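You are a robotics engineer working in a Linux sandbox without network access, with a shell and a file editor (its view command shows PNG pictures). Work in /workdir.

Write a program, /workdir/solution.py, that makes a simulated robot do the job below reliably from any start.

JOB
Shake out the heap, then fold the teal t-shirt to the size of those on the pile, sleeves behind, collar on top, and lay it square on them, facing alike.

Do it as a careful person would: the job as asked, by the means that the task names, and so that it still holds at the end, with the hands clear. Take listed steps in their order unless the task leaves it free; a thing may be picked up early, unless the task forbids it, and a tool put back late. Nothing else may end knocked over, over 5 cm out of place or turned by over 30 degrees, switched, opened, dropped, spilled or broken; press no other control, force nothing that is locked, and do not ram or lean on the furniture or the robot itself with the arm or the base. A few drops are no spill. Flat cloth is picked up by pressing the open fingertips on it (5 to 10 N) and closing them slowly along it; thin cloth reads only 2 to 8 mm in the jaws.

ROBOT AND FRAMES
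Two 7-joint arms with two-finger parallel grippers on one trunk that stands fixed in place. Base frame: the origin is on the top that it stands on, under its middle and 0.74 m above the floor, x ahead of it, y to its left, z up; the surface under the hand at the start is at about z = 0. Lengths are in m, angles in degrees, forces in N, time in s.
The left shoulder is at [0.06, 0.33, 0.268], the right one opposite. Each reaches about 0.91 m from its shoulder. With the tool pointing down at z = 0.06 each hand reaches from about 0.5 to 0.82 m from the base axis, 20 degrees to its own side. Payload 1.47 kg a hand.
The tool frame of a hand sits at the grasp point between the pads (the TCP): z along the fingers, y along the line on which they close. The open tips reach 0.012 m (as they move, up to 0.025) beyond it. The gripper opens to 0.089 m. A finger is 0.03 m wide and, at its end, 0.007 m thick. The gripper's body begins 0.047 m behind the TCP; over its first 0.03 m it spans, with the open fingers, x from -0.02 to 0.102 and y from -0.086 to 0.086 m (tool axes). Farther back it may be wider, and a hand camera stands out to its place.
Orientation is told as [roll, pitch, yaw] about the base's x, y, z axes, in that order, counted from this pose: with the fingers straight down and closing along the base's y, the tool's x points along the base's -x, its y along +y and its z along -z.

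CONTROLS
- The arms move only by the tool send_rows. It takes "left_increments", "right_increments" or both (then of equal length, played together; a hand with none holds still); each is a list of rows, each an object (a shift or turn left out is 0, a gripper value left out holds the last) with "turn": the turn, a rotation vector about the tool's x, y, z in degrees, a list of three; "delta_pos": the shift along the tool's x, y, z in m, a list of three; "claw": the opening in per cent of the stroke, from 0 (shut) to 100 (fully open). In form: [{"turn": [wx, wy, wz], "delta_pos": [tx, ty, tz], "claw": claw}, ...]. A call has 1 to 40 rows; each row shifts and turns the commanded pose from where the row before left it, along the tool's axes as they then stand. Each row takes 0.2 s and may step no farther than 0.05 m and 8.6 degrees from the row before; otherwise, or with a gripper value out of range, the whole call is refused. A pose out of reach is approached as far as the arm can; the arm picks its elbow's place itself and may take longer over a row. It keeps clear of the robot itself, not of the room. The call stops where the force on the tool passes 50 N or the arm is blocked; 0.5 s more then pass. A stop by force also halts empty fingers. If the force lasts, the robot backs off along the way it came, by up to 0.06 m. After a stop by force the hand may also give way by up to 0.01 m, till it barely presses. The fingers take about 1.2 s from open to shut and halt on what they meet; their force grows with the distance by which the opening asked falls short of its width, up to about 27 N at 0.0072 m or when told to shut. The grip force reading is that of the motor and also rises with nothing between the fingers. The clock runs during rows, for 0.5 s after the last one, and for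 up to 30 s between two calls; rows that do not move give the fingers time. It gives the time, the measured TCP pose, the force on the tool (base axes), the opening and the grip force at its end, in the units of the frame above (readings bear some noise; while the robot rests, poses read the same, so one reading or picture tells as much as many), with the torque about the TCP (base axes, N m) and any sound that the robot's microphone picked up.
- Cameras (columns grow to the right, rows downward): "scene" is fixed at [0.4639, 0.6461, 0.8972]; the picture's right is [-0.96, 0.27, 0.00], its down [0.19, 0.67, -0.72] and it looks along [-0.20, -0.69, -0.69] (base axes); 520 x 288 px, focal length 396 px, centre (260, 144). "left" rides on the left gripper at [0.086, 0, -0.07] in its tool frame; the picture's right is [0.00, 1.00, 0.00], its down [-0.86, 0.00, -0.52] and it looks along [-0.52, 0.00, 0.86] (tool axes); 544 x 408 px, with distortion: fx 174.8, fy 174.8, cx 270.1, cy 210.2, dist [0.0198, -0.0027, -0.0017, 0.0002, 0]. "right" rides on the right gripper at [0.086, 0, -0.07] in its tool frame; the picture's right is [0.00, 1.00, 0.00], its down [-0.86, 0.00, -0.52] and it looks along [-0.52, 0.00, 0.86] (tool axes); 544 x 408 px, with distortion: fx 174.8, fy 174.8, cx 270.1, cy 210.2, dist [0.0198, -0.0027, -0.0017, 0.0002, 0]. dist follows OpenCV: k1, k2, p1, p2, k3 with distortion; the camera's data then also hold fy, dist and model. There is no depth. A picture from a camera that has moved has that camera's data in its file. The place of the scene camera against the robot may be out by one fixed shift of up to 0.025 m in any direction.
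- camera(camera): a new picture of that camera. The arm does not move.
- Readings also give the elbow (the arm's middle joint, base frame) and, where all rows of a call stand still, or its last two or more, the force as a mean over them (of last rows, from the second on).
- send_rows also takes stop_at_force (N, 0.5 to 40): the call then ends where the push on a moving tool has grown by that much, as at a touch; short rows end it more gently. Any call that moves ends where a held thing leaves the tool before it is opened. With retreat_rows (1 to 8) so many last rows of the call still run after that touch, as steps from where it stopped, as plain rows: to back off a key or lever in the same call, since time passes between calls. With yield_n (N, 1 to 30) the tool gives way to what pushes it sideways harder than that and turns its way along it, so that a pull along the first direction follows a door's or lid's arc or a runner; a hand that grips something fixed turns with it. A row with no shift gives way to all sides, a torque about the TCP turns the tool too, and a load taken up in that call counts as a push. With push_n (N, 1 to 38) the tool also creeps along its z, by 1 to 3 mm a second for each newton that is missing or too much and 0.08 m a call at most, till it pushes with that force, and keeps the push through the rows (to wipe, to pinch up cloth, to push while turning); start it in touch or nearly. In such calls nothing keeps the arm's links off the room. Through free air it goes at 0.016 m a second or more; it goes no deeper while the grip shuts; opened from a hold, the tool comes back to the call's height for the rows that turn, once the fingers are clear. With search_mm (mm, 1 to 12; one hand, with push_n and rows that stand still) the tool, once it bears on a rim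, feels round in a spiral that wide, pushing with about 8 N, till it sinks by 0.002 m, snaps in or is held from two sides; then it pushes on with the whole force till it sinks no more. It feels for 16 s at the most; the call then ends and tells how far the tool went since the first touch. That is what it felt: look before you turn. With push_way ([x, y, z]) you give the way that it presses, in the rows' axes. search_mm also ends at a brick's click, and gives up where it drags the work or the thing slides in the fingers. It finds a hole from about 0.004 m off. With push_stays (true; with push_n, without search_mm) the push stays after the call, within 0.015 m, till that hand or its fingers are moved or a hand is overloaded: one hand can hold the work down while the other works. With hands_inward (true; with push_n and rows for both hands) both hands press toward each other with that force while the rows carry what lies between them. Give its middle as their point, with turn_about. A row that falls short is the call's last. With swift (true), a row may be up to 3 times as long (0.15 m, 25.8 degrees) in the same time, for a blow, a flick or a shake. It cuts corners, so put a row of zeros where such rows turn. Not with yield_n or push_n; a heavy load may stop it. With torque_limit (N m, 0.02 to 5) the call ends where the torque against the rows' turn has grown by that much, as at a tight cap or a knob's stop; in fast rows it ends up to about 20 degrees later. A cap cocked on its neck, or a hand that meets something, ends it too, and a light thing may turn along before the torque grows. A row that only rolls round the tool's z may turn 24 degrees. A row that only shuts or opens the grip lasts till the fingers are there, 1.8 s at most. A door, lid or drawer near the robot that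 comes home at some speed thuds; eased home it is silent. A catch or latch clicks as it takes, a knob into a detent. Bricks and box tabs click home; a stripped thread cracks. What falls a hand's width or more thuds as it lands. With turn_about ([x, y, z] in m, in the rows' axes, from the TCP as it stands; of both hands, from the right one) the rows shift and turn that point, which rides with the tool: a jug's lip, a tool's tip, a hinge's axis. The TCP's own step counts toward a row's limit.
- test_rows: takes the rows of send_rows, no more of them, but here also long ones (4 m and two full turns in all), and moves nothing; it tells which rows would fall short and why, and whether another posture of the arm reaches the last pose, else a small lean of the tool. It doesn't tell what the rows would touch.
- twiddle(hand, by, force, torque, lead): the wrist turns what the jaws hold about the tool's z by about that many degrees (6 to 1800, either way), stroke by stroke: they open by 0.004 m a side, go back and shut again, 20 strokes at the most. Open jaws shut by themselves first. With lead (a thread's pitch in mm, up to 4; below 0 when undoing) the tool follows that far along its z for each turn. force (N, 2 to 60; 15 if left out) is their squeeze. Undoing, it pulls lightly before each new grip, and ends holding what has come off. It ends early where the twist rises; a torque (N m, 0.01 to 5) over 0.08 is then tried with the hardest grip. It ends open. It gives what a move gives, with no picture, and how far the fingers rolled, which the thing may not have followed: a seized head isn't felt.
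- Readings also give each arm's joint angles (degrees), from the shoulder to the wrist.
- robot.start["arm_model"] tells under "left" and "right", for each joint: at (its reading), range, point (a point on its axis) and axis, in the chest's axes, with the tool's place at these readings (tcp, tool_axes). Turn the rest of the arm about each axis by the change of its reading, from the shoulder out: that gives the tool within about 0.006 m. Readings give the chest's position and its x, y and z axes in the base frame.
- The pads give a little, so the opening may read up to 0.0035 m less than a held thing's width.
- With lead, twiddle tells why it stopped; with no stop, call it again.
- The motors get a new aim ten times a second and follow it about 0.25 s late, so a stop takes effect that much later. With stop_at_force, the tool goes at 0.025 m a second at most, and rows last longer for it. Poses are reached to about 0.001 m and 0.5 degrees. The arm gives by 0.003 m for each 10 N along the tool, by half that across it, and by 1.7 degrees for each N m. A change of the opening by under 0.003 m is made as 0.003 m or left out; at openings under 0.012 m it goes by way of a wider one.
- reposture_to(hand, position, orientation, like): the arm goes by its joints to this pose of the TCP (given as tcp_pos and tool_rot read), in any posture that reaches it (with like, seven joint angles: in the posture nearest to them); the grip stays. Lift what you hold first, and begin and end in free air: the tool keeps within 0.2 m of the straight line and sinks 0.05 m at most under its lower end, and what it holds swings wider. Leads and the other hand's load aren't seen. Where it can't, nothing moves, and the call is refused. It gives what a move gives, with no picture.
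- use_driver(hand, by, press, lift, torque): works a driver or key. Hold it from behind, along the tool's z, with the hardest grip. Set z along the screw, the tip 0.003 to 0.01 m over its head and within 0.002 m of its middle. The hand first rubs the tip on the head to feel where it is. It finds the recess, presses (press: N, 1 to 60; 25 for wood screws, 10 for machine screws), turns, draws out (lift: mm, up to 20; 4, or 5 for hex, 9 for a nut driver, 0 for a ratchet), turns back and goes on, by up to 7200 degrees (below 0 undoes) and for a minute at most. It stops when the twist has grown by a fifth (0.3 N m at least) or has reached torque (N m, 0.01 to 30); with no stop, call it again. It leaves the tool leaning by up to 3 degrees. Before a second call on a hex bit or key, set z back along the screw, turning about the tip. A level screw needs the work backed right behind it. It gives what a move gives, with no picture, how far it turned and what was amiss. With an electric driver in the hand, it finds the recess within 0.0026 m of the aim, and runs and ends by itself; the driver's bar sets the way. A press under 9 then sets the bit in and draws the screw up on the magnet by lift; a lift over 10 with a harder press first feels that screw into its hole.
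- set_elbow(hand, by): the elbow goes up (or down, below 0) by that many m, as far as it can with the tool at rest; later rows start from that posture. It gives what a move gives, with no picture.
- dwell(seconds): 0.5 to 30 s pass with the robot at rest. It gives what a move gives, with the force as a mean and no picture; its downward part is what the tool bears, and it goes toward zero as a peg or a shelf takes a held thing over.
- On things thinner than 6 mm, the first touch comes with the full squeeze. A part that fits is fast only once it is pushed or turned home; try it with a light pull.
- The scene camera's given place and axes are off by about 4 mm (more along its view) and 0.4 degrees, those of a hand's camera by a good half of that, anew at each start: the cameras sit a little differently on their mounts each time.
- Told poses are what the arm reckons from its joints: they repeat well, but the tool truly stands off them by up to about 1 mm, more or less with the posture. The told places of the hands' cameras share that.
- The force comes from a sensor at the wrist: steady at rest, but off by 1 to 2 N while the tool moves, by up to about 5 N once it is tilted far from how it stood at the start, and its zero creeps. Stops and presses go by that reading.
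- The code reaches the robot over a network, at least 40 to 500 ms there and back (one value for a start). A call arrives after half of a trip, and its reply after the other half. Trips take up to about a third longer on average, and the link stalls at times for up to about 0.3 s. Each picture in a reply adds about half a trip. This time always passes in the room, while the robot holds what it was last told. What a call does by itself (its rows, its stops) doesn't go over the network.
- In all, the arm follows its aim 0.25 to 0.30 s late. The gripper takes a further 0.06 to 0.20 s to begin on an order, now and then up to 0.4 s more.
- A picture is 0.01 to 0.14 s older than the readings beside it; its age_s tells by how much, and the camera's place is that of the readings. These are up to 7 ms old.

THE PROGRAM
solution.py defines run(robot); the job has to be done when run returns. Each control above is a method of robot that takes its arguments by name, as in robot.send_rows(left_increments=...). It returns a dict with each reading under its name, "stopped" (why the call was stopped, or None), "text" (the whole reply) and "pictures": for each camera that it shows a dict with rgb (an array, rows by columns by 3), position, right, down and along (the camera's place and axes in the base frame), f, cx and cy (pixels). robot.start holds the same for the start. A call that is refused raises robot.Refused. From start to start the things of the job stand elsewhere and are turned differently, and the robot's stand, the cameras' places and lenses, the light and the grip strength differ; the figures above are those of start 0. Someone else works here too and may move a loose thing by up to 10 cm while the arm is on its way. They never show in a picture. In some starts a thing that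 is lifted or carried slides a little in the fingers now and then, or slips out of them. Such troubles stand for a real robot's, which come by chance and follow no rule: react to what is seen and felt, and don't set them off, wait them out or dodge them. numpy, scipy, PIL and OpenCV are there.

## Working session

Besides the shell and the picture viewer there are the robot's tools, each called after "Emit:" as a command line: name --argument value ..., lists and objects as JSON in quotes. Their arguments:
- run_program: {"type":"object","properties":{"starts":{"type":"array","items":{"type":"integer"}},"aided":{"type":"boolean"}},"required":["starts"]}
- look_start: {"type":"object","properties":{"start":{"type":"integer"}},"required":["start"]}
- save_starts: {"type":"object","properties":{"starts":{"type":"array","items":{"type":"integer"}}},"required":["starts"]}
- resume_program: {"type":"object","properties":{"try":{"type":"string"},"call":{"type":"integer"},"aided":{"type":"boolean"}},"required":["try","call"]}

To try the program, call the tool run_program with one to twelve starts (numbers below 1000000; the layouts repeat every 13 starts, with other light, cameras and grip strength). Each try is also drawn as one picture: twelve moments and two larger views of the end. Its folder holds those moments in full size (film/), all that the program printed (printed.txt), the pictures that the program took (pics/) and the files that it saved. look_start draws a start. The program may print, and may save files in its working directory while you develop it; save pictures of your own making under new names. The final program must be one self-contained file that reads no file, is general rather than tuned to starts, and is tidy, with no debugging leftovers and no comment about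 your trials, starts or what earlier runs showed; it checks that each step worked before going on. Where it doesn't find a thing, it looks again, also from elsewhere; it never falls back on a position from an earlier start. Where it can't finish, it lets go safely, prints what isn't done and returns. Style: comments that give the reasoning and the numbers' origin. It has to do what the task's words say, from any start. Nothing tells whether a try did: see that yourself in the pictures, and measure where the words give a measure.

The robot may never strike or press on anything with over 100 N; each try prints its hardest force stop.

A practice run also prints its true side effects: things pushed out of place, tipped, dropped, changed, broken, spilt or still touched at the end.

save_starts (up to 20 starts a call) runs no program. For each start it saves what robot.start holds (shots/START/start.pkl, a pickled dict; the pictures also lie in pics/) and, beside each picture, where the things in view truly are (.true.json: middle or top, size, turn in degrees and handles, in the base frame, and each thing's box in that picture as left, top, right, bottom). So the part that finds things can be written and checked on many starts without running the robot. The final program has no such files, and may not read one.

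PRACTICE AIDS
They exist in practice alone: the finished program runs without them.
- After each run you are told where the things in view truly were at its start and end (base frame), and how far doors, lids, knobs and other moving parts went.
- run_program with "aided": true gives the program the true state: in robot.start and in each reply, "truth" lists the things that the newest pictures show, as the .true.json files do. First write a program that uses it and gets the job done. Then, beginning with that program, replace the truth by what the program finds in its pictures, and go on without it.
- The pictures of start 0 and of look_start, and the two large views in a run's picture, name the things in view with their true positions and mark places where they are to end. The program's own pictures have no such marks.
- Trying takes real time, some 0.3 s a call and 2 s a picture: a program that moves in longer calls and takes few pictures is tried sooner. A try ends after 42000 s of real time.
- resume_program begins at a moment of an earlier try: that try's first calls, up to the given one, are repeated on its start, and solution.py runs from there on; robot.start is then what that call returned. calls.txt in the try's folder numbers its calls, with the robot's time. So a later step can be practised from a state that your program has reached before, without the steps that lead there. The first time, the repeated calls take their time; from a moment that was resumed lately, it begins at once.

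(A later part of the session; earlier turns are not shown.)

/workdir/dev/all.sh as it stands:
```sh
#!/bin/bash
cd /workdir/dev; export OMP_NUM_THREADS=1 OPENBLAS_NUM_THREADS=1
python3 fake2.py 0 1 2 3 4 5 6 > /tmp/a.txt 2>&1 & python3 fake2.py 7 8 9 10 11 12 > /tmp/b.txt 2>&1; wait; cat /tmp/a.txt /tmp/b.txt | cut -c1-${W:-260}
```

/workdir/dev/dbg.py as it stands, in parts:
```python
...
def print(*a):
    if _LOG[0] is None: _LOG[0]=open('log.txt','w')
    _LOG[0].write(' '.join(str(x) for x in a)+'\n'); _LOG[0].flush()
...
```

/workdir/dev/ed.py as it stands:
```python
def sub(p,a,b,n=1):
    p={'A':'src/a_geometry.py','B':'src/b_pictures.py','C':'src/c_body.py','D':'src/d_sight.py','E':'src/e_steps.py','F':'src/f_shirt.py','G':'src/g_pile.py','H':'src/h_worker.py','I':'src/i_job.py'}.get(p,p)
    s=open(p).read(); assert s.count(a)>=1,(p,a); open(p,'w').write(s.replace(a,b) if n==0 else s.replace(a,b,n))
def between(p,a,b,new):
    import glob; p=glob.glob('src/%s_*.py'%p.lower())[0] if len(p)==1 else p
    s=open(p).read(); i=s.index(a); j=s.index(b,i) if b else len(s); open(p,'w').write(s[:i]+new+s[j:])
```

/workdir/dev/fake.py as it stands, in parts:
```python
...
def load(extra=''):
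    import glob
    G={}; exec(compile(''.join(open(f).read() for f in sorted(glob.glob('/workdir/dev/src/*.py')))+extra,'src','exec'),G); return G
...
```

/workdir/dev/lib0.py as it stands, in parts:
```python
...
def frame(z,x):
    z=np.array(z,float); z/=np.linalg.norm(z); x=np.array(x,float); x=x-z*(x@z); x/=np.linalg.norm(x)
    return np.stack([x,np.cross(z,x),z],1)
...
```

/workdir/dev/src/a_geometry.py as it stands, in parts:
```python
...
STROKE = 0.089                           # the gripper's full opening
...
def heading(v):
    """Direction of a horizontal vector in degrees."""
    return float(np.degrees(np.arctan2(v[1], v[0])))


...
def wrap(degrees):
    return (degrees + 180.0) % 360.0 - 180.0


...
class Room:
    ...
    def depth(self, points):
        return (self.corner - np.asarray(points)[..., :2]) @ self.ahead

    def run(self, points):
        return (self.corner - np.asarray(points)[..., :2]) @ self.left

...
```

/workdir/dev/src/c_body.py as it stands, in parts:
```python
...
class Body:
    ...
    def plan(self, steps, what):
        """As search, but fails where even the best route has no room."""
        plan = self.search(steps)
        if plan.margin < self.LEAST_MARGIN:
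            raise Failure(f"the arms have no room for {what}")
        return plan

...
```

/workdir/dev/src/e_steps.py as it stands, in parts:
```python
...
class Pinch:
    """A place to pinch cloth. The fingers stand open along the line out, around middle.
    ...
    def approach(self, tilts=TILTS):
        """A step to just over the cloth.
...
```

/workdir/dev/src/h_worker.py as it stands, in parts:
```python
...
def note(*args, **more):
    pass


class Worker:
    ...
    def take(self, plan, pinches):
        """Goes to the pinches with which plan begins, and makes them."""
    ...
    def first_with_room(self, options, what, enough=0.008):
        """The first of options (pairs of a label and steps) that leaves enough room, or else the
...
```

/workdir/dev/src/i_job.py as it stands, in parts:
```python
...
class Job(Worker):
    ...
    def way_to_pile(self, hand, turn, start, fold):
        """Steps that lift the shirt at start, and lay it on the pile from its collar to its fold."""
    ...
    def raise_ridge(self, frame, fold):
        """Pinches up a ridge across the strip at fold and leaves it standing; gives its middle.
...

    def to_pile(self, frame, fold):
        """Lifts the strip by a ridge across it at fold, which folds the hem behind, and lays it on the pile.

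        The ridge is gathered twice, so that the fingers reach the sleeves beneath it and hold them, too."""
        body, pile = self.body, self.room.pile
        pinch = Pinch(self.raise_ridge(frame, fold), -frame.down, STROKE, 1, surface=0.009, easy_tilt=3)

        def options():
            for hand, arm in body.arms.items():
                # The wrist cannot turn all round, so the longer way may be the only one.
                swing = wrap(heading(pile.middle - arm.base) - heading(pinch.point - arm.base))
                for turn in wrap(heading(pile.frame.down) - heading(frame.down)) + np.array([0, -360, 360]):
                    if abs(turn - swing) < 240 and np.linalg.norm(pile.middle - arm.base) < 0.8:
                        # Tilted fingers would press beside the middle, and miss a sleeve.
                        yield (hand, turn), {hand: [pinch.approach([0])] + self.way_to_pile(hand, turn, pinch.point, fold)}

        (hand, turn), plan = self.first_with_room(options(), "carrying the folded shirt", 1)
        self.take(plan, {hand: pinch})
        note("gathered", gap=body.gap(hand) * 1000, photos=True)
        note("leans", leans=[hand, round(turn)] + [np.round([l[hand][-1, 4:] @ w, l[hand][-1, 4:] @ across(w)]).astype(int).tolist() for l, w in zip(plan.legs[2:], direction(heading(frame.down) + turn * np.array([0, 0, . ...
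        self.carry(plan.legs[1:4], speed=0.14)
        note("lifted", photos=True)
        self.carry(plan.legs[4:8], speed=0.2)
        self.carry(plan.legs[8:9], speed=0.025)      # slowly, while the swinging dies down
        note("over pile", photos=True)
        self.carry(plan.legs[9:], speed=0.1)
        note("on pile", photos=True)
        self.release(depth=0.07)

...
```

```bash
cd /workdir/dev; cat src/c_body.py
```

```text
# ---------------------------------------------------------------- moving the arms

def subdivide(waypoints, step, turn):
    """Poses along waypoints (... by m by 6), at most step m and turn degrees apart.

    All leading entries share the number of poses, so that two hands stay in time."""
    legs = np.diff(waypoints, axis=-2)
    need = np.maximum(np.linalg.norm(legs[..., :3], axis=-1) / step,
                      (np.abs(legs[..., 3]) + np.linalg.norm(legs[..., 4:], axis=-1)) / turn)
    counts = np.ceil(need.reshape(-1, need.shape[-1]).max(0) - 1e-6).astype(int)
    counts[-1] = max(counts[-1], 1)
    return np.concatenate([waypoints[..., i, None, :] + legs[..., i, None, :] * (np.arange(1, n + 1) / n)[:, None]
                           for i, n in enumerate(counts) if n], axis=-2)


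def nearest(balls_a, balls_b):
    """Least gap between two arms' balls; leading axes broadcast."""
    squares = ((balls_a ** 2).sum(-1)[..., :, None] + (balls_b ** 2).sum(-1)[..., None, :]
               - 2 * balls_a @ balls_b.swapaxes(-1, -2))
    return (np.sqrt(np.maximum(squares, 0)) - Arm.WIDE_RADII[:, None] - Arm.WIDE_RADII).min((-1, -2))


class Step:
    """One stretch of a hand's route: its choices and their drawbacks, in seconds.

    A route may begin with a fresh step, which brings an empty hand from anywhere, and from above,
    to one of the poses in choices (n by 6). In other steps (n by waypoints by 6) the hand turns
    evenly to the last waypoint's yaw and lean, which count from its bearing as it took the
    cloth. Waypoints that are places alone (n by waypoints by 3) leave the bearing as it is."""

    def __init__(self, choices, costs=0.0):
        self.choices = np.asarray(choices, float)
        self.costs = np.broadcast_to(costs, len(self.choices))
        self.fresh = self.choices.ndim == 2


STAY = Step(np.zeros((1, 0, 3)))
CLEAR = 0.09      # the height at which empty fingers travel, above the heap and the pile

# For each step the waypoints by hand; the least margin on the way; the cost; the postures in
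# which fresh steps begin; and the balls of all postures on the way.
Plan = namedtuple("Plan", "legs margin cost starts swept")


class Routes:
    """The routes of one hand that are still in the running, step by step."""

    def __init__(self, body, hand):
        self.body, self.hand, self.arm = body, hand, body.arms[hand]
        self.now = body.margins(hand, body.joints(hand))[0]
        self.begin(body.joints(hand)[None], body.aim[hand][None], body.taken_at[hand][None], np.zeros(1))

    def begin(self, q, poses, taken, cost):
        self.start, self.q, self.last, self.taken, self.cost = q, q, poses, taken, cost
        self.margin = np.ones(len(q))
        self.balls = np.zeros((len(q), 0, len(Arm.RADII), 3), np.float32)
        self.waypoints = []

    def worth_trying(self, poses):
        """Which poses leave the wrist, 0.27 m behind the fingertips, in reach and free."""
        wrists = poses[:, :3] - 0.27 * pose_axes(poses)[:, :, 2]
        reach = np.linalg.norm(wrists - self.arm.points[0], axis=1)
        room = np.minimum.reduce([self.body.room.clearance(wrists, 0.045), reach - 0.17, 0.74 - reach])
        return room >= min(0, room.max() - 0.01)

    def descents(self, step):
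        """Begins anew above each choice of a fresh step, with the elbow swung three ways: it
        creeps to one side as the hand goes on, and may have to set off from the other."""
        worth = self.worth_trying(step.choices)
        ends, costs = (np.repeat(a[worth], 3, 0) for a in (step.choices, step.costs))
        rolls = np.tile(np.radians([0, -40, 40]), worth.sum())
        over = ends.copy()
        over[:, 2] = np.maximum(over[:, 2], CLEAR)
        q = self.arm.reach(over, rolls)
        travel = np.abs(q - self.body.joints(self.hand))
        # With the upper arm upright the robot cannot set its roll, which then moves no elbow.
        unsure = travel[:, 2] * np.exp(-(q[:, 1] / 0.12) ** 2)
        self.now = self.body.WANTED_MARGIN
        self.begin(q, over, ends, 0.5 * travel.max(1) + np.abs(rolls) + 10 * unsure)
        return np.stack([over, ends], 1), np.arange(len(q)), costs

    def ways(self, step):
        """Every route continued by every choice, from its last pose on; whose continuation
        each is, and what the choice costs."""
        if step.fresh:
            return self.descents(step)
        parent, choice = np.divmod(np.arange(len(self.q) * len(step.choices)), len(step.choices))
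        last, ends = self.last[parent], step.choices[choice]
        ways = np.repeat(last[:, None], 1 + ends.shape[1], 1)
        ways[:, 1:, :3] = ends[..., :3]
        if ends.shape[2] == 6:
            taken, end = self.taken[parent], ends[:, -1]
            end = pose_from(end[:, :3], pose_axes(end) @ TOOL_DOWN @ pose_axes(taken), end[:, 3] + taken[:, 3])
            ways[..., 3:] = np.linspace(last[:, 3:], end[:, 3:], ways.shape[1], axis=1)
        worth = self.worth_trying(ways[:, -1])
        return ways[worth], parent[worth], step.costs[choice[worth]]

    def extend(self, ways, parent, cost, paths, partner=None, standing=None):
        """Keeps the best continuations. partner is the path of the other hand's fingers where
        that hand moves too, standing the other arm's balls where it has to stay as it is."""
        body = self.body
        q, nimble = self.arm.follow(self.q[parent], paths)
        margin, balls = body.margins(self.hand, q)
        short = np.linalg.norm(balls[..., -1, :] + TIP * pose_axes(paths)[..., 2] - paths[..., :3], axis=-1)
        margin = np.minimum(margin, 0.03 - 5 * short)
        # A hand in a tight spot may leave it: the shortfall is forgiven at first, unless it grows.
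        fade = body.fade(self.balls.shape[1] + np.arange(paths.shape[1]))
        margin = margin + max(0, body.WANTED_MARGIN - self.now) * fade * (margin > self.now - 0.001)
        if standing is not None:
            margin = np.minimum(margin, nearest(balls, standing))
        margin = margin.min(1)
        # Joint travel stands for time. Near a singular posture the joints race and the real
        # arm may go another way than foreseen, so such routes are made dear.
        travel = np.abs(np.diff(np.concatenate([self.q[parent, None], q], 1), axis=1)).max(2).sum(1)
        cost = (cost + self.cost[parent] + body.penalty(margin) + travel / 1.5
                + 12 * np.maximum(0, 1 - nimble.min(1) / 0.035) ** 2 + 4 * (q[..., 5].min(1) < 0))
        if partner is not None:
            # Two hands that each keep to their side of the middle between them cannot meet.
            apart = paths[..., :3] - partner
            apart /= np.linalg.norm(apart, axis=-1, keepdims=True) + 1e-9
            near = balls[:, :, Arm.WRIST:] - (paths[..., None, :3] + partner[:, None]) / 2
            side = (np.einsum("ntbi,nti->ntb", near, apart) - Arm.RADII[Arm.WRIST:]).min((1, 2))
            cost += 30 * np.maximum(0, 0.01 - side)
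        # A beginning that looks dear now may be the only one that can go on, so the best few are
        # kept for each swing of the elbow and each third of the last joint's range.
        order = np.argsort(cost)
        order = order[cost[order] < cost[order[0]] + 50]
        family = np.round(self.start[parent[order]][:, [2, 6]] / np.radians([40, 120])) @ [1, 3]
        keep = np.concatenate([order[family == f][:18 // len(set(family))] for f in set(family)])
        keep = keep[np.argsort(cost[keep])]
        old = parent[keep]
        self.waypoints = [w[old] for w in self.waypoints] + [ways[keep, 1:]]
        self.balls = np.concatenate([self.balls[old], balls[keep]], 1)
        self.margin = np.minimum(self.margin[old], margin[keep])
        self.start, self.taken = self.start[old], self.taken[old]
        self.q, self.last, self.cost = q[keep, -1], ways[keep, -1], cost[keep]


class Body:
    """The two arms: absolute poses, routes that are checked against the room, and pictures."""

    WANTED_MARGIN = 0.025    # more clearance than this earns a route nothing
    LEAST_MARGIN = 0.002

    def __init__(self, robot, room):
        self.robot, self.room = robot, room
        self.reading = dict(robot.start)
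        chest = np.array(robot.start["chest position"])
        self.arms = {h: Arm(robot.start["arm_model"][h], chest) for h in HANDS}
        self.aim = {h: self.measured(h) for h in HANDS}
        self.taken_at = dict(self.aim)
        self.holding = set()
        # The postures of rest, turned every way that the room allows, and their balls.
        turns = np.radians(np.arange(-105, 106, 15))
        q = np.repeat(Arm.RESTS, len(turns), 0)
        q[:, 0] = np.tile(turns, len(Arm.RESTS))
        self.rests = {}
        for hand in HANDS:
            margin, balls = self.margins(hand, q)
            self.rests[hand] = q[margin > 0.01], balls[margin > 0.01]

    def measured(self, hand, near_yaw=0.0):
        turn = Rotation.from_euler("xyz", self.reading[hand + "_tool_rot"], degrees=True)
        axes = turn.as_matrix() @ TOOL_DOWN
        return pose_from(self.reading[hand + "_tcp_pos"] + TIP * axes[:, 2], axes, near_yaw)

    def joints(self, hand):
        return np.radians(self.reading[hand + "_joint angles"])

    def balls(self, hand):
        return self.arms[hand].balls(self.joints(hand))

    def gap(self, hand):
        return self.reading[hand + "_finger_gap"]

    def force(self, hand):
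        return np.array(self.reading[hand + "_wrist_force"])

    def clock(self):
        return self.reading["clock"]

    def picture(self, camera):
        return self.robot.camera(camera=camera)["pictures"][camera]

    # ---- checking routes

    def margins(self, hand, q):
        """The room that postures q leave, and their balls.

        Nearness to a joint's limit counts as lack of room, too: 1 degree as 2 mm."""
        arm = self.arms[hand]
        balls = arm.balls(q)
        spare = np.degrees(np.minimum(q - arm.limits[:, 0], arm.limits[:, 1] - q))
        spare[..., 3] = np.minimum(spare[..., 3], np.degrees(q[..., 3]) - 30)   # a stretched elbow

        def from_column(base):
            return from_segment(balls, [*base, 0], [*base, 0.30]) - 0.068 - Arm.RADII

        from_shoulder = np.linalg.norm(balls - balls[..., 1:2, :], axis=-1) - Arm.WIDE_RADII[1] - Arm.RADII
        # The fingers (the last ball) are meant to touch the table.
        gaps = [self.room.clearance(balls, Arm.RADII)[..., 1:], (balls[..., 2] - Arm.RADII + 0.01)[..., :-1],
                from_column(arm.base)[..., Arm.WRIST:], from_column(self.arms[OTHER[hand]].base) - 0.012,
                from_shoulder[..., Arm.WRIST:], 0.002 * (spare - 4)]
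        return np.minimum.reduce([g.min(-1) for g in gaps]), balls

    def penalty(self, margin):
        return (100 * np.maximum(0, self.WANTED_MARGIN - margin)
                + (margin < self.LEAST_MARGIN) * (100 - 1000 * margin))

    @staticmethod
    def fade(index):
        return np.clip(1.3 - 0.3 * index, 0, 1)

    def search(self, steps):
        """The best Plan through steps (by hand: a list for one, or two lists of equal length)."""
        hands = list(steps)
        routes = [Routes(self, h) for h in hands]
        for pair in zip(*steps.values()):
            ways, parents, costs = zip(*(r.ways(step) for r, step in zip(routes, pair)))
            longest = max(2, *(w.shape[1] for w in ways))
            ways = [np.pad(w, [(0, 0), (0, longest - w.shape[1]), (0, 0)], "edge") for w in ways]
            both = np.concatenate(ways)
            paths = subdivide(both, 0.06, 22)
            if any(step.fresh for step in pair):
                paths = np.concatenate([both[:, :1], paths], 1)
            paths = np.split(paths, [len(ways[0])])
            for i, hand in enumerate(hands):
                # An idle, empty hand is not looked at here: it will make way.
                other = ({"partner": paths[1 - i][..., :3].mean(0)} if len(hands) == 2
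                         else {"standing": self.balls(OTHER[hand])} if OTHER[hand] in self.holding else {})
                routes[i].extend(ways[i], parents[i], costs[i], paths[i], **other)
        if len(hands) == 1:
            # An idle arm needs some posture of rest that is clear of the whole route.
            idle = self.rests[OTHER[hands[0]]][1]
            between = np.array([nearest(balls[:, None], idle).min(0).max() for balls in routes[0].balls])
            between += OTHER[hands[0]] in self.holding
            total = routes[0].cost + self.penalty(between)
            picks = [np.argmin(total)]
            margin, cost = min(routes[0].margin[picks[0]], between[picks[0]]), total.min()
        else:
            a, b = routes
            between = np.array([nearest(balls, b.balls).min(1) for balls in a.balls])
            total = a.cost[:, None] + b.cost + self.penalty(between)
            picks = np.unravel_index(np.argmin(total), total.shape)
            margin, cost = min(a.margin[picks[0]], b.margin[picks[1]], between[picks]), total[picks]
        chosen = list(zip(hands, routes, picks))
        legs = [{h: r.waypoints[k][i] for h, r, i in chosen} for k in range(len(routes[0].waypoints))]
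        return Plan(legs, margin, cost, {h: r.start[i] for h, r, i in chosen if steps[h][0].fresh},
                    np.concatenate([r.balls[i] for _, r, i in chosen]))

    def plan(self, steps, what):
        """As search, but fails where even the best route has no room."""
        plan = self.search(steps)
        if plan.margin < self.LEAST_MARGIN:
            raise Failure(f"the arms have no room for {what}")
        return plan

    # ---- taking empty hands from posture to posture

    def joint_way(self, hand, start, goal, other):
        """Postures that lead on straight lines from start to goal, past the other arm's balls;
        None where none are found."""
        def margins(q):
            margin, balls = self.margins(hand, q)
            over_cloth = (balls[..., 2] - Arm.RADII)[..., Arm.WRIST:].min(-1) - 0.05
            return np.minimum.reduce([margin, over_cloth, nearest(balls, other)])

        if nearest(self.arms[hand].balls(goal), other) < self.LEAST_MARGIN:
            return None
        direct = margins(np.linspace(start, goal, 25))
        # The way cannot be roomier than its ends.
        tight = max(0, self.WANTED_MARGIN - min(direct[0], direct[-1]))
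        if direct.min() > min(0.012, self.WANTED_MARGIN - tight - 0.002):
            return [goal]
        # Otherwise two postures on the way are drawn in toward a rest, and shaken up.
        chance = np.random.default_rng(0)
        for count, shaking in ((300, 0.12), (900, 0.4)):
            shares = np.sort(chance.random((count, 2, 1)), 1) + chance.normal(0, 0.25, (count, 1, 7))
            via = start + np.clip(shares, 0, 1) * (goal - start)
            rests = Arm.RESTS[chance.integers(len(Arm.RESTS), size=(count, 1))]
            drawn_in = np.minimum(1, 1.5 * chance.random((count, 2, 1))) * [0, 1, 0, 1, 1, 1, 0]
            via += (rests - via) * drawn_in + chance.normal(0, shaking, (count, 1, 7))
            ways = np.concatenate([np.tile(start, (count, 1, 1)), via, np.tile(goal, (count, 1, 1))], 1)
            margin = margins(np.linspace(ways[:, :-1], ways[:, 1:], 10, axis=2)).min((1, 2))
            good = margin > min(self.LEAST_MARGIN, self.WANTED_MARGIN - tight - 0.001)
            if good.any():
                cost = np.abs(np.diff(ways, axis=1)).max(2).sum(1) + 3 * self.penalty(margin + tight)
                return list(ways[good][np.argmin(cost[good]), 1:])
        return None

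    def ranked_rests(self, hand, avoid):
        """Postures of rest, first those that are easy to get to and well clear of the balls in avoid."""
        now = self.joints(hand)
        q = self.rests[hand][0] + [0, 0, 0, 0, 0, 0, now[6] / 2]
        q = np.vstack([q[self.margins(hand, q)[0] > 0.01], self.rests[hand][0]])
        margin, balls = self.margins(hand, np.linspace(now, q, 7))
        apart = nearest(balls[-1, :, None], avoid).min(1)
        on_the_way = np.minimum(margin, nearest(balls, self.balls(OTHER[hand])))[1:].min(0)
        return q[np.argsort(np.abs(q - now).max(1) + self.penalty(np.minimum(margin[-1], apart))
                            + 30 * np.maximum(0, 0.1 - apart) + 2 * (on_the_way < 0.012))]

    def moves_for(self, order):
        """The postures that take the arms through order (pairs of hand and goal), or None."""
        at, moves = {h: self.joints(h) for h in HANDS}, []
        for hand, goal in order:
            if not np.array_equal(goal, at[hand]):
                way = self.joint_way(hand, at[hand], goal, self.arms[OTHER[hand]].balls(at[OTHER[hand]]))
                if way is None:
                    return None
                at[hand], moves = goal, moves + [(hand, q) for q in way]
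        return moves

    def moves_to(self, plan):
        """The postures that take the arms to where plan begins, and an idle arm out of its way."""
        goals = {h: plan.starts.get(h, self.joints(h)) for h in HANDS}
        rests = {}
        for hand in sorted(set(HANDS) - self.holding, key=lambda h: (h in plan.legs[0], h)):
            other = OTHER[hand]
            coming = self.arms[other].balls(np.linspace(self.joints(other), goals[other], 8))
            idle = hand not in plan.legs[0]
            rests[hand] = self.ranked_rests(hand, np.concatenate([coming, plan.swept]) if idle else coming)
            if idle and nearest(np.concatenate([coming, plan.swept]), self.balls(hand)).min() < 0.06:
                goals[hand] = rests[hand][0]
        # One arm goes after the other. Where they are in each other's way, one rests in between,
        # and if need be both.
        turns = [[(h, goals[h]), (OTHER[h], goals[OTHER[h]])] for h in HANDS]
        orders = turns + [[(turn[1][0], rests[turn[1][0]][0])] + turn for turn in turns if turn[1][0] in rests]
        chance = np.random.default_rng(0)
        for k in range(40):
            resting = [(h, chance.choice(rests[h][:10 + k])) for h, _ in turns[k % 2] if h in rests]
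            orders.append(resting[k % 3 == 0:] + turns[k // 2 % 2])
        found = []
        for k, order in enumerate(orders):
            found += [moves for moves in [self.moves_for(order)] if moves is not None]
            if found and (k >= 3 or len(found[-1]) <= 3):
                return min(found, key=len)
        raise Failure("the arms are in each other's way")

    def begin(self, plan):
        """Takes the arms to where plan begins. Should the robot choose another posture than the one
        asked for, the rest of the way is worked out anew."""
        if not any(all(self.reposture(hand, q) for hand, q in self.moves_to(plan)) for _ in range(3)):
            raise Failure("the arms do not take the postures asked for")
        for hand in plan.starts:
            self.aim[hand] = self.measured(hand, plan.legs[0][hand][-1, 3])

    def swing(self, hand, q):
        tip, tool = (a[0] for a in self.arms[hand].forward(q[None])[:2])
        self.reading.update(self.robot.reposture_to(
            hand=hand, position=(tip - TIP * tool[:, 2]).tolist(), like=np.degrees(q).tolist(),
            orientation=Rotation.from_matrix(tool @ TOOL_DOWN).as_euler("xyz", degrees=True).tolist()))
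        self.aim[hand] = self.measured(hand)
        return self.reading["stopped"]

    def reposture(self, hand, q, halvings=2):
        """Goes to posture q, and tells whether the arm stands so."""
        arm, before = self.arms[hand], self.joints(hand)
        try:
            stopped = self.swing(hand, q)
            if stopped:
                # The way back is the only one that is known to be free.
                with suppress(self.robot.Refused):
                    self.swing(hand, before)
                raise Failure(stopped)
        except self.robot.Refused:
            # The robot refuses a swing that strays far from the straight line. Its halves stray
            # less, and a quarter is short enough to be done in rows.
            if halvings:
                return all(self.reposture(hand, part, halvings - 1) for part in ((before + q) / 2, q))
            self.taken_at[hand] = np.zeros(6)
            goal = pose_from(*arm.forward(q[None])[:2], self.aim[hand][3])
            self.go(self.plan({hand: [Step([goal])]}, "a move").legs)
        return np.linalg.norm(self.balls(hand) - arm.balls(q), axis=1).max() < 0.04

    # ---- sending rows

    def send(self, paths, openings=None, **options):
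        """Plays poses, one a row. openings maps a hand to one opening in m, or one for each row."""
        count = len(next(iter(paths.values())))
        for first in range(0, count, 40):
            rows = {}
            for hand, path in paths.items():
                poses = np.vstack([self.aim[hand], path[first:first + 40]])
                back = pose_axes(poses).swapaxes(1, 2)
                tcp = poses[:, :3] - TIP * back[:, 2]
                shifts = (back[:-1] @ np.diff(tcp, axis=0)[..., None])[..., 0]
                turns = Rotation.from_matrix(back[:-1] @ back[1:].swapaxes(1, 2)).as_rotvec(degrees=True)
                rows[hand] = [{"delta_pos": s.tolist(), "turn": t.tolist()} for s, t in zip(shifts, turns)]
                if openings and hand in openings:
                    for row, opening in zip(rows[hand], np.broadcast_to(openings[hand], count)[first:]):
                        row["claw"] = float(np.clip(100 * opening / STROKE, 0, 100))
                self.aim[hand] = poses[-1]
            reply = self.robot.send_rows(**{h + "_increments": r for h, r in rows.items()}, **options)
            self.reading.update(reply)
            stopped = reply["stopped"]
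            for hand in paths:
                now = self.measured(hand, self.aim[hand][3])
                short = np.linalg.norm((now - self.aim[hand])[:3])
                if short > 0.02 and "push_n" not in options:
                    stopped = stopped or f"the {hand} hand fell short of its goal"
                # Under load the arm gives way, so there the pose asked for is the better guess.
                if stopped or "push_n" in options or short > 0.01 or np.linalg.norm(self.force(hand)) < 3:
                    self.aim[hand] = now
            if stopped:
                return stopped
        return None

    def move(self, legs, openings=None, speed=0.22, rest=0, **options):
        """Goes through the waypoints of legs at speed (m/s), then stands still for rest rows."""
        hands = list(legs[0])
        ways = {h: self.aim[h][None] for h in hands}
        for leg in legs:
            count = len(next(iter(leg.values())))
            ways = {h: np.vstack([way, leg[h] if h in leg else way[[-1] * count]]) for h, way in ways.items()}
        ways = np.array(list(ways.values()))
        swift = speed > 0.225
        # A row lasts 0.2 s, and may turn by 8.6 degrees (a swift one by 25.8).
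        paths = subdivide(ways, speed * 0.2, 20 if swift else 8.2)
        if swift:
            # Half steps at both ends, so that the hand sets off and arrives gently.
            first, last = (ways[:, :1] + paths[:, :1]) / 2, paths[:, -1:]
            before = paths[:, -2:-1] if paths.shape[1] > 1 else first
            paths = np.concatenate([first, paths[:, :-1], (before + last) / 2, last], 1)
            options["swift"] = True
        paths = np.concatenate([paths] + [paths[:, -1:]] * rest, 1)
        return self.send(dict(zip(hands, paths)), openings, **options)

    def go(self, legs, openings=None, **options):
        """As move, for moves that nothing should stop."""
        stopped = self.move(legs, openings, **options)
        if stopped:
            raise Failure(stopped)

    def grip(self, openings):
        """Only opens or shuts; such a row lasts till the fingers are there."""
        self.send({h: self.aim[h][None] for h in openings}, openings)
```

```bash
cd /workdir/dev; python3 - <<'E'
from ed import *
between('I','    def to_pile(self, frame, fold):','        self.take(plan, {hand: pinch})\n        note("gathered"','''    def to_pile(self, frame, fold):
        """Lifts the strip by a ridge across it at fold, which folds the hem behind, and lays it on the pile.

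        The ridge is gathered twice, so that the fingers reach the sleeves beneath it and hold them, too."""
        body, pile = self.body, self.room.pile
        pinch = Pinch(self.raise_ridge(frame, fold), -frame.down, STROKE, 1, surface=0.009, easy_tilt=3)

        def options():
            for hand, arm in body.arms.items():
                # The wrist cannot turn all round, so the longer way may be the only one.
                swing = wrap(heading(pile.middle - arm.base) - heading(pinch.point - arm.base))
                for turn in wrap(heading(pile.frame.down) - heading(frame.down)) + np.array([0, -360, 360]):
                    if abs(turn - swing) < 240 and np.linalg.norm(pile.middle - arm.base) < 0.8:
                        # Tilted fingers would press beside the middle, and miss a sleeve.
                        yield (hand, turn), {hand: [pinch.approach((0, -6, 6, -12, 12, -20, 20))] + self.way_to_pile(hand, turn, pinch.point, fold)}

        (hand, turn), plan = self.first_with_room(options(), "carrying the folded shirt", 1)
''')
sub('I','note("leans", leans=[hand, round(turn)] +','note("leans", leans=[hand, round(turn), round(plan.legs[0][hand][-1, 4:] @ frame.side)] +')
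E
for m in 1 -1; do echo M=$m; M=$m END=1 SITE=1 W=200 ./all.sh; done
```

```text
M=1
0 ok t 194.6 rep 39 cpu 13 rais:9/11 carr:8/17
     ["['right',-103,0,[0,0],[-15,0],[-15,0],[-15,0],[-15,0],[-45,0],[-45,0],[-30,0],[-30,0]]"]
1 ok t 192.6 rep 40 cpu 14 rais:11/19 carr:13/15 carr:21/55
     ["['left',-66,6,[-15,-6],[-30,-6],[-30,-6],[-30,-6],[-30,-6],[-45,-7],[-45,-7],[-45,-7],[-30,-6]]"]
2 ok t 187.4 rep 33 cpu 12 rais:-8/124 rais:-8/124 rais:18/15 carr:2/24
     ["['right',-88,0,[15,0],[-15,0],[-15,0],[-15,0],[-15,0],[-30,0],[-30,0],[-15,0],[-15,0]]"]
3 ok t 187.8 rep 39 cpu 13 rais:-22/137 rais:10/11 carr:10/16
     ["['right',-92,0,[0,0],[-15,0],[-15,0],[-15,0],[-15,0],[-30,0],[-30,0],[-30,0],[-30,0]]"]
4 ok t 202.2 rep 43 cpu 13 rais:9/11 carr:17/22
     ["['right',-67,0,[0,0],[-15,0],[-15,0],[-15,0],[-15,0],[-45,0],[-45,0],[-45,0],[-30,0]]"]
5 ok t 204.2 rep 46 cpu 16 rais:-28/144 rais:-8/129 rais:-33/155 rais:-10/132 rais:30/0 carr:2/185 carr:-85/203
     ["['right',-89,-12,[0,12],[0,12],[15,12],[30,13],[29,21],[29,33],[29,33],[29,33],[29,33]]"]
6 ok t 193.4 rep 42 cpu 13 rais:-1/122 rais:10/11 carr:24/16
     ["['right',-100,0,[15,0],[-15,0],[-30,0],[-30,0],[-30,0],[-30,0],[-30,0],[-15,0],[0,0]]"]
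7 ok t 202.7 rep 49 cpu 16 rais:-24/142 rais:-8/130 rais:-28/153 rais:-10/132 rais:30/1 carr:20/12 carr:18/34
     ["['left',-63,6,[-30,-6],[-30,-6],[-30,-6],[-30,-6],[-30,-6],[-45,-7],[-45,-7],[-30,-6],[-15,-6]]"]
8 ok t 177.8 rep 32 cpu 12 rais:-22/136 rais:-8/119 rais:-7/126 rais:-22/135 rais:30/1 carr:20/26 carr:6/31
     ["['right',-97,0,[0,0],[-15,0],[-15,0],[-15,0],[-15,0],[-30,0],[-30,0],[0,0],[15,0]]"]
9 ok t 189.7 rep 39 cpu 14 rais:-8/126 rais:9/10 carr:3/22 carr:10/71
     ["['right',-73,0,[0,0],[-15,0],[-15,0],[-15,0],[-15,0],[-30,0],[-30,0],[-15,0],[0,0]]"]
10 ok t 196.1 rep 40 cpu 16 rais:-22/135 rais:10/11 carr:20/16
     ["['right',-106,0,[0,0],[-15,0],[-30,0],[-30,0],[-30,0],[-30,0],[-30,0],[-15,0],[0,0]]"]
11 ok t 195.8 rep 40 cpu 13 rais:9/12 carr:14/30
     ["['right',-86,0,[0,0],[-15,0],[-15,0],[-15,0],[-15,0],[-30,0],[-30,0],[-45,0],[-45,0]]"]
12 ok t 191.2 rep 39 cpu 13 rais:-1/121 rais:10/10 carr:26/12
     ["['right',-60,6,[0,-6],[-15,-6],[-15,-6],[-30,-6],[-30,-6],[-45,-7],[-45,-7],[-30,-6],[-30,-6]]"]
M=-1
0 ok t 202.3 rep 42 cpu 13 rais:-22/135 rais:9/11 carr:4/18 carr:3/46
     ["['right',-282,0,[-30,0],[-60,0],[30,-8],[-15,0],[0,0],[-45,0],[-45,0],[-30,0],[-30,0]]"]
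1 ok t 201.9 rep 40 cpu 14 rais:-42/165 rais:9/19 carr:23/18 carr:10/29 carr:-766/1047
     ["['left',-246,-6,[-15,6],[-30,6],[0,6],[-15,6],[-30,6],[-45,7],[-45,7],[-30,6],[-15,6]]"]
2 ok t 197.0 rep 35 cpu 13 rais:9/14 carr:3/22 carr:4/35
     ["['right',-268,0,[-15,0],[-30,0],[0,0],[-30,0],[-30,0],[-30,0],[-30,0],[-30,0],[-45,0]]"]
3 ok t 197.4 rep 37 cpu 14 rais:9/11 carr:7/19 carr:11/21
     ["['right',-272,0,[-15,0],[-30,0],[0,0],[-30,0],[-30,0],[-30,0],[-30,0],[-30,0],[-45,0]]"]
4 ok t 206.1 rep 45 cpu 14 rais:-22/137 rais:10/11 carr:5/18
     ["['right',-247,0,[-30,0],[-60,0],[30,-20],[-15,0],[-30,0],[-45,0],[-45,0],[-45,0],[-30,0]]"]
5 FAIL the arms have no room for carrying the folded shirt t 164.2 rep 37 cpu 15 rais:-8/129 rais:-28/144 rais:-10/132 rais:-33/155 rais:30/0 carr:-75/210 carr:-85/213 carr:-41/608
     []
  WHY -0.075 left lim[6] 0.005 at 42/50 d0.20 r0.86 z0.25 yaw-463 lean[ 43. -15.] q[86, -10, -9, 132, -58, 47, -168]
      left nimble[0] 0.004 at 2/50 d0.17 r0.45 z0.00 yaw-192 lean[-6.  1.] q[53, 8, -40, 147, 10, 33, -8]
  WHY -0.041 right side[4] -0.039 at 27/35 d0.20 r0.86 z0.25 yaw83 lean[ 57. -24.] q[125, -34, -31, 151, -62, 106, -148]
      right shelf[7] -0.003 at 26/35 d0.20 r0.82 z0.25 yaw75 lean[ 56. -25.] q[125, -25, -35, 144, -62, 100, -143]
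      right post[14] -0.002 at 31/35 d0.28 r0.86 z0.15 yaw83 lean[ 59. -12.] q[134, -23, -29, 160, -57, 90, -124]
      right elbow[0] 0.001 at 4/35 d0.17 r0.40 z0.01 yaw-12 lean[ 6. -1.] q[73, 76, -36, 34, 30, 74, -113]
      right nimble[0
6 ok t 187.8 rep 35 cpu 13 rais:10/11 carr:18/13 carr:14/19
     ["['right',80,0,[-15,0],[-15,0],[-30,0],[-45,0],[-30,0],[-45,0],[-45,0],[-30,0],[-15,0]]"]
7 ok t 198.3 rep 48 cpu 15 rais:-8/129 rais:-25/143 rais:-10/132 rais:-28/153 rais:30/1 carr:16/23 carr:12/27 carr:5/40
     ["['left',117,-6,[-15,6],[-15,6],[-30,6],[-15,6],[-15,6],[-30,6],[-30,6],[-15,6],[0,6]]"]
8 ok t 185.8 rep 35 cpu 13 rais:-22/134 rais:-22/136 rais:-22/136 rais:-22/135 rais:30/1 carr:20/20 carr:20/28 carr:10/36
     ["['right',83,0,[-15,0],[-30,0],[-45,0],[-30,0],[-30,0],[-30,0],[-30,0],[-15,0],[15,0]]"]
9 ok t 194.9 rep 40 cpu 15 rais:9/11 carr:14/16 carr:16/25 carr:3/104
     ["['right',107,0,[-15,0],[-30,0],[-45,0],[-30,0],[-15,0],[-30,0],[-30,0],[-15,0],[0,0]]"]
10 ok t 191.7 rep 38 cpu 16 rais:10/11 carr:30/12 carr:19/20
     ["['right',74,0,[-15,0],[-15,0],[-30,0],[-30,0],[-30,0],[-30,0],[-30,0],[-15,0],[0,0]]"]
11 FAIL the arms have no room for carrying the folded shirt t 161.4 rep 35 cpu 13 rais:-22/137 rais:10/12 carr:-5/130 carr:-26/201
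     []
  WHY -0.026 right shelf[7] 0.002 at 13/38 d0.18 r0.41 z0.23 yaw-177 lean[  9. -52.] q[65, 11, 2, 108, -27, 107, 67]
      right lim[1] -0.027 at 37/38 d0.38 r0.90 z0.08 yaw-96 lean[-29.  11.] q[21, -126, -66, 154, -71, 162, -82]
      right nimble[0] -0.002 at 37/38 d0.38 r0.90 z0.08 yaw-96 lean[-29.  11.] q[21, -126, -66, 154, -71, 162, -82]
  WHY -0.005 right shelf[7] -0.006 at 15/54 d0.17 r0.38 z0.22 yaw-41 lean[  9. -38.] q[69, 4, -4, 113, -23, 95, -70]
      right nimble[0] 0.005 at 2/54 d0.17 r0.37 z0.00 yaw-11 lean[0. 0.] q[48, 7, 0, 148, 0, 25, -122]
12 ok t 190.0 rep 37 cpu 13 rais:9/11 carr:23/11 carr:9/18
     ["['right',120,0,[-15,0],[-15,0],[-30,0],[-30,0],[-15,0],[-45,0],[-45,0],[-30,0],[-30,0]]"]
```

```bash
cd /workdir/dev; cat > t30.py <<'E'
import fake,pickle,numpy as np
R=pickle.load(open('rooms.pkl','rb')); P=pickle.load(open('piles.pkl','rb'))
G=fake.load('')
for i in range(13):
    room=G['Room'](R[i]['corner'],R[i]['angle']); c,yaw=P[i]; f=lambda p:'(%.3f %.3f)'%(room.depth(np.array(p)),room.run(np.array(p)))
    dn=-G['direction'](yaw+90)
    print(i,'L',f([.06,.33]),'R',f([.06,-.33]),'post',f([0,0]),'pile',f(c),'down(d,r)',np.round([-dn@room.ahead,-dn@room.left],2),'ang',round(R[i]['angle']))
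E
python3 t30.py; sed -n 95,258p src/a_geometry.py
```

```text
0 L (0.499 0.075) R (0.390 0.726) post (0.504 0.410) pile (0.397 0.971) down(d,r) [ 0.98 -0.22] ang -10
1 L (0.473 0.412) R (0.496 1.072) post (0.544 0.740) pile (0.318 0.786) down(d,r) [0.91 0.41] ang 2
2 L (0.436 0.061) R (0.444 0.721) post (0.500 0.390) pile (0.343 0.919) down(d,r) [1.   0.04] ang 1
3 L (0.388 0.077) R (0.511 0.725) post (0.508 0.390) pile (0.439 0.934) down(d,r) [ 1.   -0.03] ang 11
4 L (0.475 0.075) R (0.383 0.728) post (0.488 0.410) pile (0.397 0.950) down(d,r) [0.92 0.39] ang -8
5 L (0.522 0.455) R (0.385 1.100) post (0.512 0.790) pile (0.312 0.858) down(d,r) [1.   0.02] ang -12
6 L (0.361 0.068) R (0.490 0.715) post (0.484 0.380) pile (0.254 0.935) down(d,r) [ 0.98 -0.18] ang 11
7 L (0.488 0.408) R (0.465 1.068) post (0.536 0.740) pile (0.255 0.861) down(d,r) [0.89 0.45] ang -2
8 L (0.489 0.123) R (0.463 0.782) post (0.536 0.455) pile (0.239 0.863) down(d,r) [ 0.99 -0.12] ang -2
9 L (0.387 0.074) R (0.462 0.730) post (0.484 0.395) pile (0.228 0.821) down(d,r) [0.96 0.28] ang 6
10 L (0.381 0.060) R (0.518 0.705) post (0.508 0.370) pile (0.243 0.852) down(d,r) [ 0.96 -0.28] ang 12
11 L (0.489 0.040) R (0.369 0.689) post (0.488 0.375) pile (0.331 0.895) down(d,r) [1.   0.08] ang -10
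12 L (0.391 0.067) R (0.483 0.720) post (0.496 0.385) pile (0.229 0.860) down(d,r) [0.87 0.5 ] ang 8
    """Distances of points from the segment between a and b."""
    a, b = np.asarray(a, points.dtype), np.asarray(b, points.dtype)
    rel, along = points - a, b - a
    rel = rel - np.clip(rel @ along / (along @ along), 0, 1)[..., None] * along
    return np.sqrt(np.einsum("...i,...i", rel, rel))


def crossing(starts, ends):
    """The point nearest to the lines through starts and ends."""
    flats = [np.eye(len(a)) - np.outer(unit(b - a), unit(b - a)) for a, b in zip(starts, ends)]
    return np.linalg.pinv(sum(flats)) @ sum(flat @ a for flat, a in zip(flats, starts))


class Arm:
    """Kinematics of one arm, from robot.start["arm_model"], for many postures at once."""

    # Balls that cover the hand with its fingers READY (x, y, z in the tool frame, and radius):
    # flange with plug, body, linkage, camera with its stalk, the box opposite, and the fingers.
    HAND_BALLS = np.array([[0, 0.02, -0.160, 0.044], [0, -0.02, -0.160, 0.044],
                           [0, 0.02, -0.105, 0.038], [0, -0.02, -0.105, 0.038],
                           [0, 0.036, -0.055, 0.030], [0, -0.036, -0.055, 0.030],
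                           [0.086, 0, -0.078, 0.024], [0.055, 0, -0.105, 0.018],
                           [-0.038, 0, -0.085, 0.026], [-0.038, 0, -0.115, 0.026],
                           [0, 0, 0, 0.020]])
    # Radii for shoulder (3), upper arm (2), elbow (2), forearm (4), wrist (3) and last motor (2).
    LINK_RADII = np.array([0.06, 0.055, 0.055, 0.058, 0.058, 0.062, 0.055, 0.052, 0.05, 0.05, 0.045,
                           0.045, 0.045, 0.048, 0.045, 0.045])
    RADII = np.concatenate([LINK_RADII, HAND_BALLS[:, 3]]).astype(np.float32)
    # The robot keeps its arms farther from each other than their shells need, most at the shoulders.
    WIDE_RADII = RADII + np.repeat(np.float32([0.02, 0.008, 0]), [5, 8, 14])
    WRIST = len(LINK_RADII) - 3      # the balls from this one on move with the hand
    # Postures with the hand about 0.2 m over the table, 0.27, 0.35 and 0.45 m ahead of the base.
    RESTS = np.radians([[0, -40, 0, 158, 0, 62, 0], [0, -20, 0, 145, 0, 55, 0], [0, 0, 0, 120, 0, 60, 0]])

    def __init__(self, model, chest):
        self.at = np.radians(model["at"])
        self.limits = np.radians(model["range"])
        self.points = np.array(model["point"]) + chest
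        self.axes = np.array([unit(a) for a in model["axis"]])
        self.tool = Rotation.from_matrix(np.array(model["tool_axes"]).T).as_matrix()
        self.tip = np.array(model["tcp"]) + chest + TIP * self.tool[:, 2]
        self.skew = np.array([np.cross(np.eye(3), a) for a in self.axes])
        self.skew2 = self.skew @ self.skew
        self.base = self.points[0, :2]

    def forward(self, q):
        """Fingertips, tool axes, joint points and joint axes for postures q (n by 7, radians)."""
        turn = (q - self.at)[:, :, None, None]
        spin = np.eye(3) + np.sin(turn) * self.skew + (1 - np.cos(turn)) * self.skew2
        links = np.empty_like(spin)
        links[:, 0] = spin[:, 0]
        for i in range(1, 7):
            links[:, i] = links[:, i - 1] @ spin[:, i]
        steps = np.diff(np.vstack([self.points, self.tip]), axis=0)
        chain = self.points[0] + np.cumsum((links @ steps[:, :, None])[..., 0], axis=1)
        points = np.concatenate([np.broadcast_to(self.points[0], (len(q), 1, 3)), chain[:, :6]], 1)
        return chain[:, 6], links[:, 6] @ self.tool, points, (links @ self.axes[:, :, None])[..., 0]

    def correction(self, q, places, axes, free=1):
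        """The smallest step of the free joints toward fingertip places and tool axes, by damped
        least squares, and the Jacobians it rests on."""
        tip, tool, points, joint_axes = self.forward(q)
        twist = 0.5 * cross(tool.swapaxes(1, 2), axes.swapaxes(1, 2)).sum(1)
        error = np.concatenate([places - tip, twist], 1)
        jac = np.concatenate([cross(joint_axes, tip[:, None] - points), joint_axes], 2).swapaxes(1, 2) * free
        gram = jac @ jac.swapaxes(1, 2)
        step = jac.swapaxes(1, 2) @ np.linalg.solve(gram + 1e-4 * np.eye(6), error[..., None])
        return np.clip(step[..., 0], -0.5, 0.5), jac

    def follow(self, q, paths):
        """Postures along paths (n by steps by 6) from postures q, and how nimble each is.

        The robot's controller takes the smallest joint step for each row, so the same is done
        here. Nimbleness is about 0.1 in an easy posture and 0 in a singular one."""
        goals = pose_axes(paths)
        q = np.array(np.broadcast_to(q, (len(paths), 7)))
        postures, nimble = np.empty(paths.shape[:2] + (7,)), np.empty(paths.shape[:2])
        for k in range(paths.shape[1]):
            for _ in range(2):
                step, jac = self.correction(q, paths[:, k, :3], goals[:, k])
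                q = q + step
            postures[:, k] = q
            nimble[:, k] = np.sqrt(np.abs(np.linalg.det(jac @ jac.swapaxes(1, 2))))
        return postures, nimble

    def reach(self, goals, rolls):
        """Postures for the poses goals with the third joint at rolls (radians).

        They are led there from an easy posture that faces the goal, so elbow and wrist bend the
        usual way."""
        axes = pose_axes(goals)
        out = (goals[:, :3] - 0.15 * axes[:, :, 2])[:, :2] - self.base
        q = np.tile(self.RESTS[1], (len(goals), 1))
        q[:, 0] = self.axes[0, 2] * np.arctan2(out[:, 1], out[:, 0])
        tip, tool, _, _ = self.forward(q)
        starts = pose_from(tip, tool, goals[:, 3])
        q[:, 6] = np.sign(self.axes[6] @ self.tool[:, 2]) * np.radians(starts[:, 3] - goals[:, 3])
        starts[:, 3] = goals[:, 3]
        for share in (0.2, 0.4, 0.6, 0.8, 1, 1):
            between = starts + share * (goals - starts)
            q[:, [0, 2]] += (share * rolls - q[:, 2])[:, None] * [-1, 1]
            for _ in range(2):
                q = q + self.correction(q, between[:, :3], pose_axes(between), np.arange(7) != 2)[0]
        return np.radians(wrap(np.degrees(q)))

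    def balls(self, q):
        """Centres of the balls (radii: RADII) that cover the arm in postures q (... by 7)."""
        tip, tool, p, axes = self.forward(np.reshape(q, (-1, 7)))
        tcp = tip - TIP * tool[:, :, 2]
        # The forearm lies on the fifth joint's axis, which passes beside the elbow.
        root = p[:, 4] + axes[:, 4] * ((p[:, 3] - p[:, 4]) * axes[:, 4]).sum(1, keepdims=True)
        upper, fore = p[:, 2] - p[:, 1], p[:, 4] - root
        # The housings of shoulder, elbow and wrist bulge along their joints' axes, to mirrored
        # sides on the two arms (whose first axes point up and down).
        side = axes * self.axes[0, 2]
        links = [p[:, 1], p[:, 1] + 0.06 * side[:, 1], p[:, 1] + 0.28 * upper + 0.05 * side[:, 1],
                 p[:, 1] + 0.5 * upper, p[:, 1] + 0.78 * upper - 0.02 * side[:, 3],
                 p[:, 3], p[:, 3] - 0.055 * side[:, 3]]
        links += [root + fore * t for t in (0.12, 0.35, 0.56, 0.78)]
        links += [root + 0.76 * fore - 0.055 * side[:, 5], p[:, 4] - 0.062 * side[:, 5], p[:, 4]]
        links += [tcp - tool[:, :, 2] * back for back in (0.255, 0.20)]
        hand = tcp[:, None] + self.HAND_BALLS[:, :3] @ tool.swapaxes(1, 2)
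        balls = np.concatenate([np.stack(links, 1), hand], 1).astype(np.float32)
        return balls.reshape(np.shape(q)[:-1] + (-1, 3))


class Room:
    """The table and what limits the arms around it.

    Table coordinates are (depth, run): the distance from the back edge and from the left end.
    The sizes were measured in the cameras' pictures; where the table stands is found anew."""

    LENGTH, DEPTH = 1.19, 0.60
    SHELF_DEPTH, SHELF_HEIGHT = 0.30, 0.64      # with 0.05 m to spare at its edge
    # The post between the arms (ends and radius): its foot, its bracket, and the rod that
    # leans backward.
    POST = [([0, 0, 0], [0, 0, 0.05], 0.052), ([0.04, 0, 0.12], [-0.04, 0, 0.12], 0.04),
            ([-0.004, 0, 0.12], [-0.2, 0, 0.9], 0.025)]

    def __init__(self, corner, angle):
        self.corner = np.asarray(corner, float)      # back left corner
        self.angle = angle
        self.ahead = direction(angle)                # toward the wall
        self.left = across(self.ahead)
        self.pile = None

    def place(self, depth, run):
        return self.corner - depth * self.ahead - run * self.left

    def depth(self, points):
        return (self.corner - np.asarray(points)[..., :2]) @ self.ahead

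    def run(self, points):
        return (self.corner - np.asarray(points)[..., :2]) @ self.left

    def clearance(self, balls, radii):
        """Distances of balls from the nearest of walls, shelf, post and pile."""
        depth, z = self.depth(balls), balls[..., 2]
        # The shelf's brackets slope down to 0.04 m below it at the wall.
        out, below = depth - self.SHELF_DEPTH, self.SHELF_HEIGHT - z - np.maximum(0.04 - 0.27 * depth, 0)
        shelf = np.where((out > 0) & (below > 0), np.hypot(out, below), np.maximum(out, below))
        post = [from_segment(balls, a, b) - radius for a, b, radius in self.POST]
        pile = [self.pile.distance(balls)] if self.pile else []
        return np.minimum.reduce([depth, self.LENGTH + 0.01 - self.run(balls), shelf] + post + pile) - radii
```

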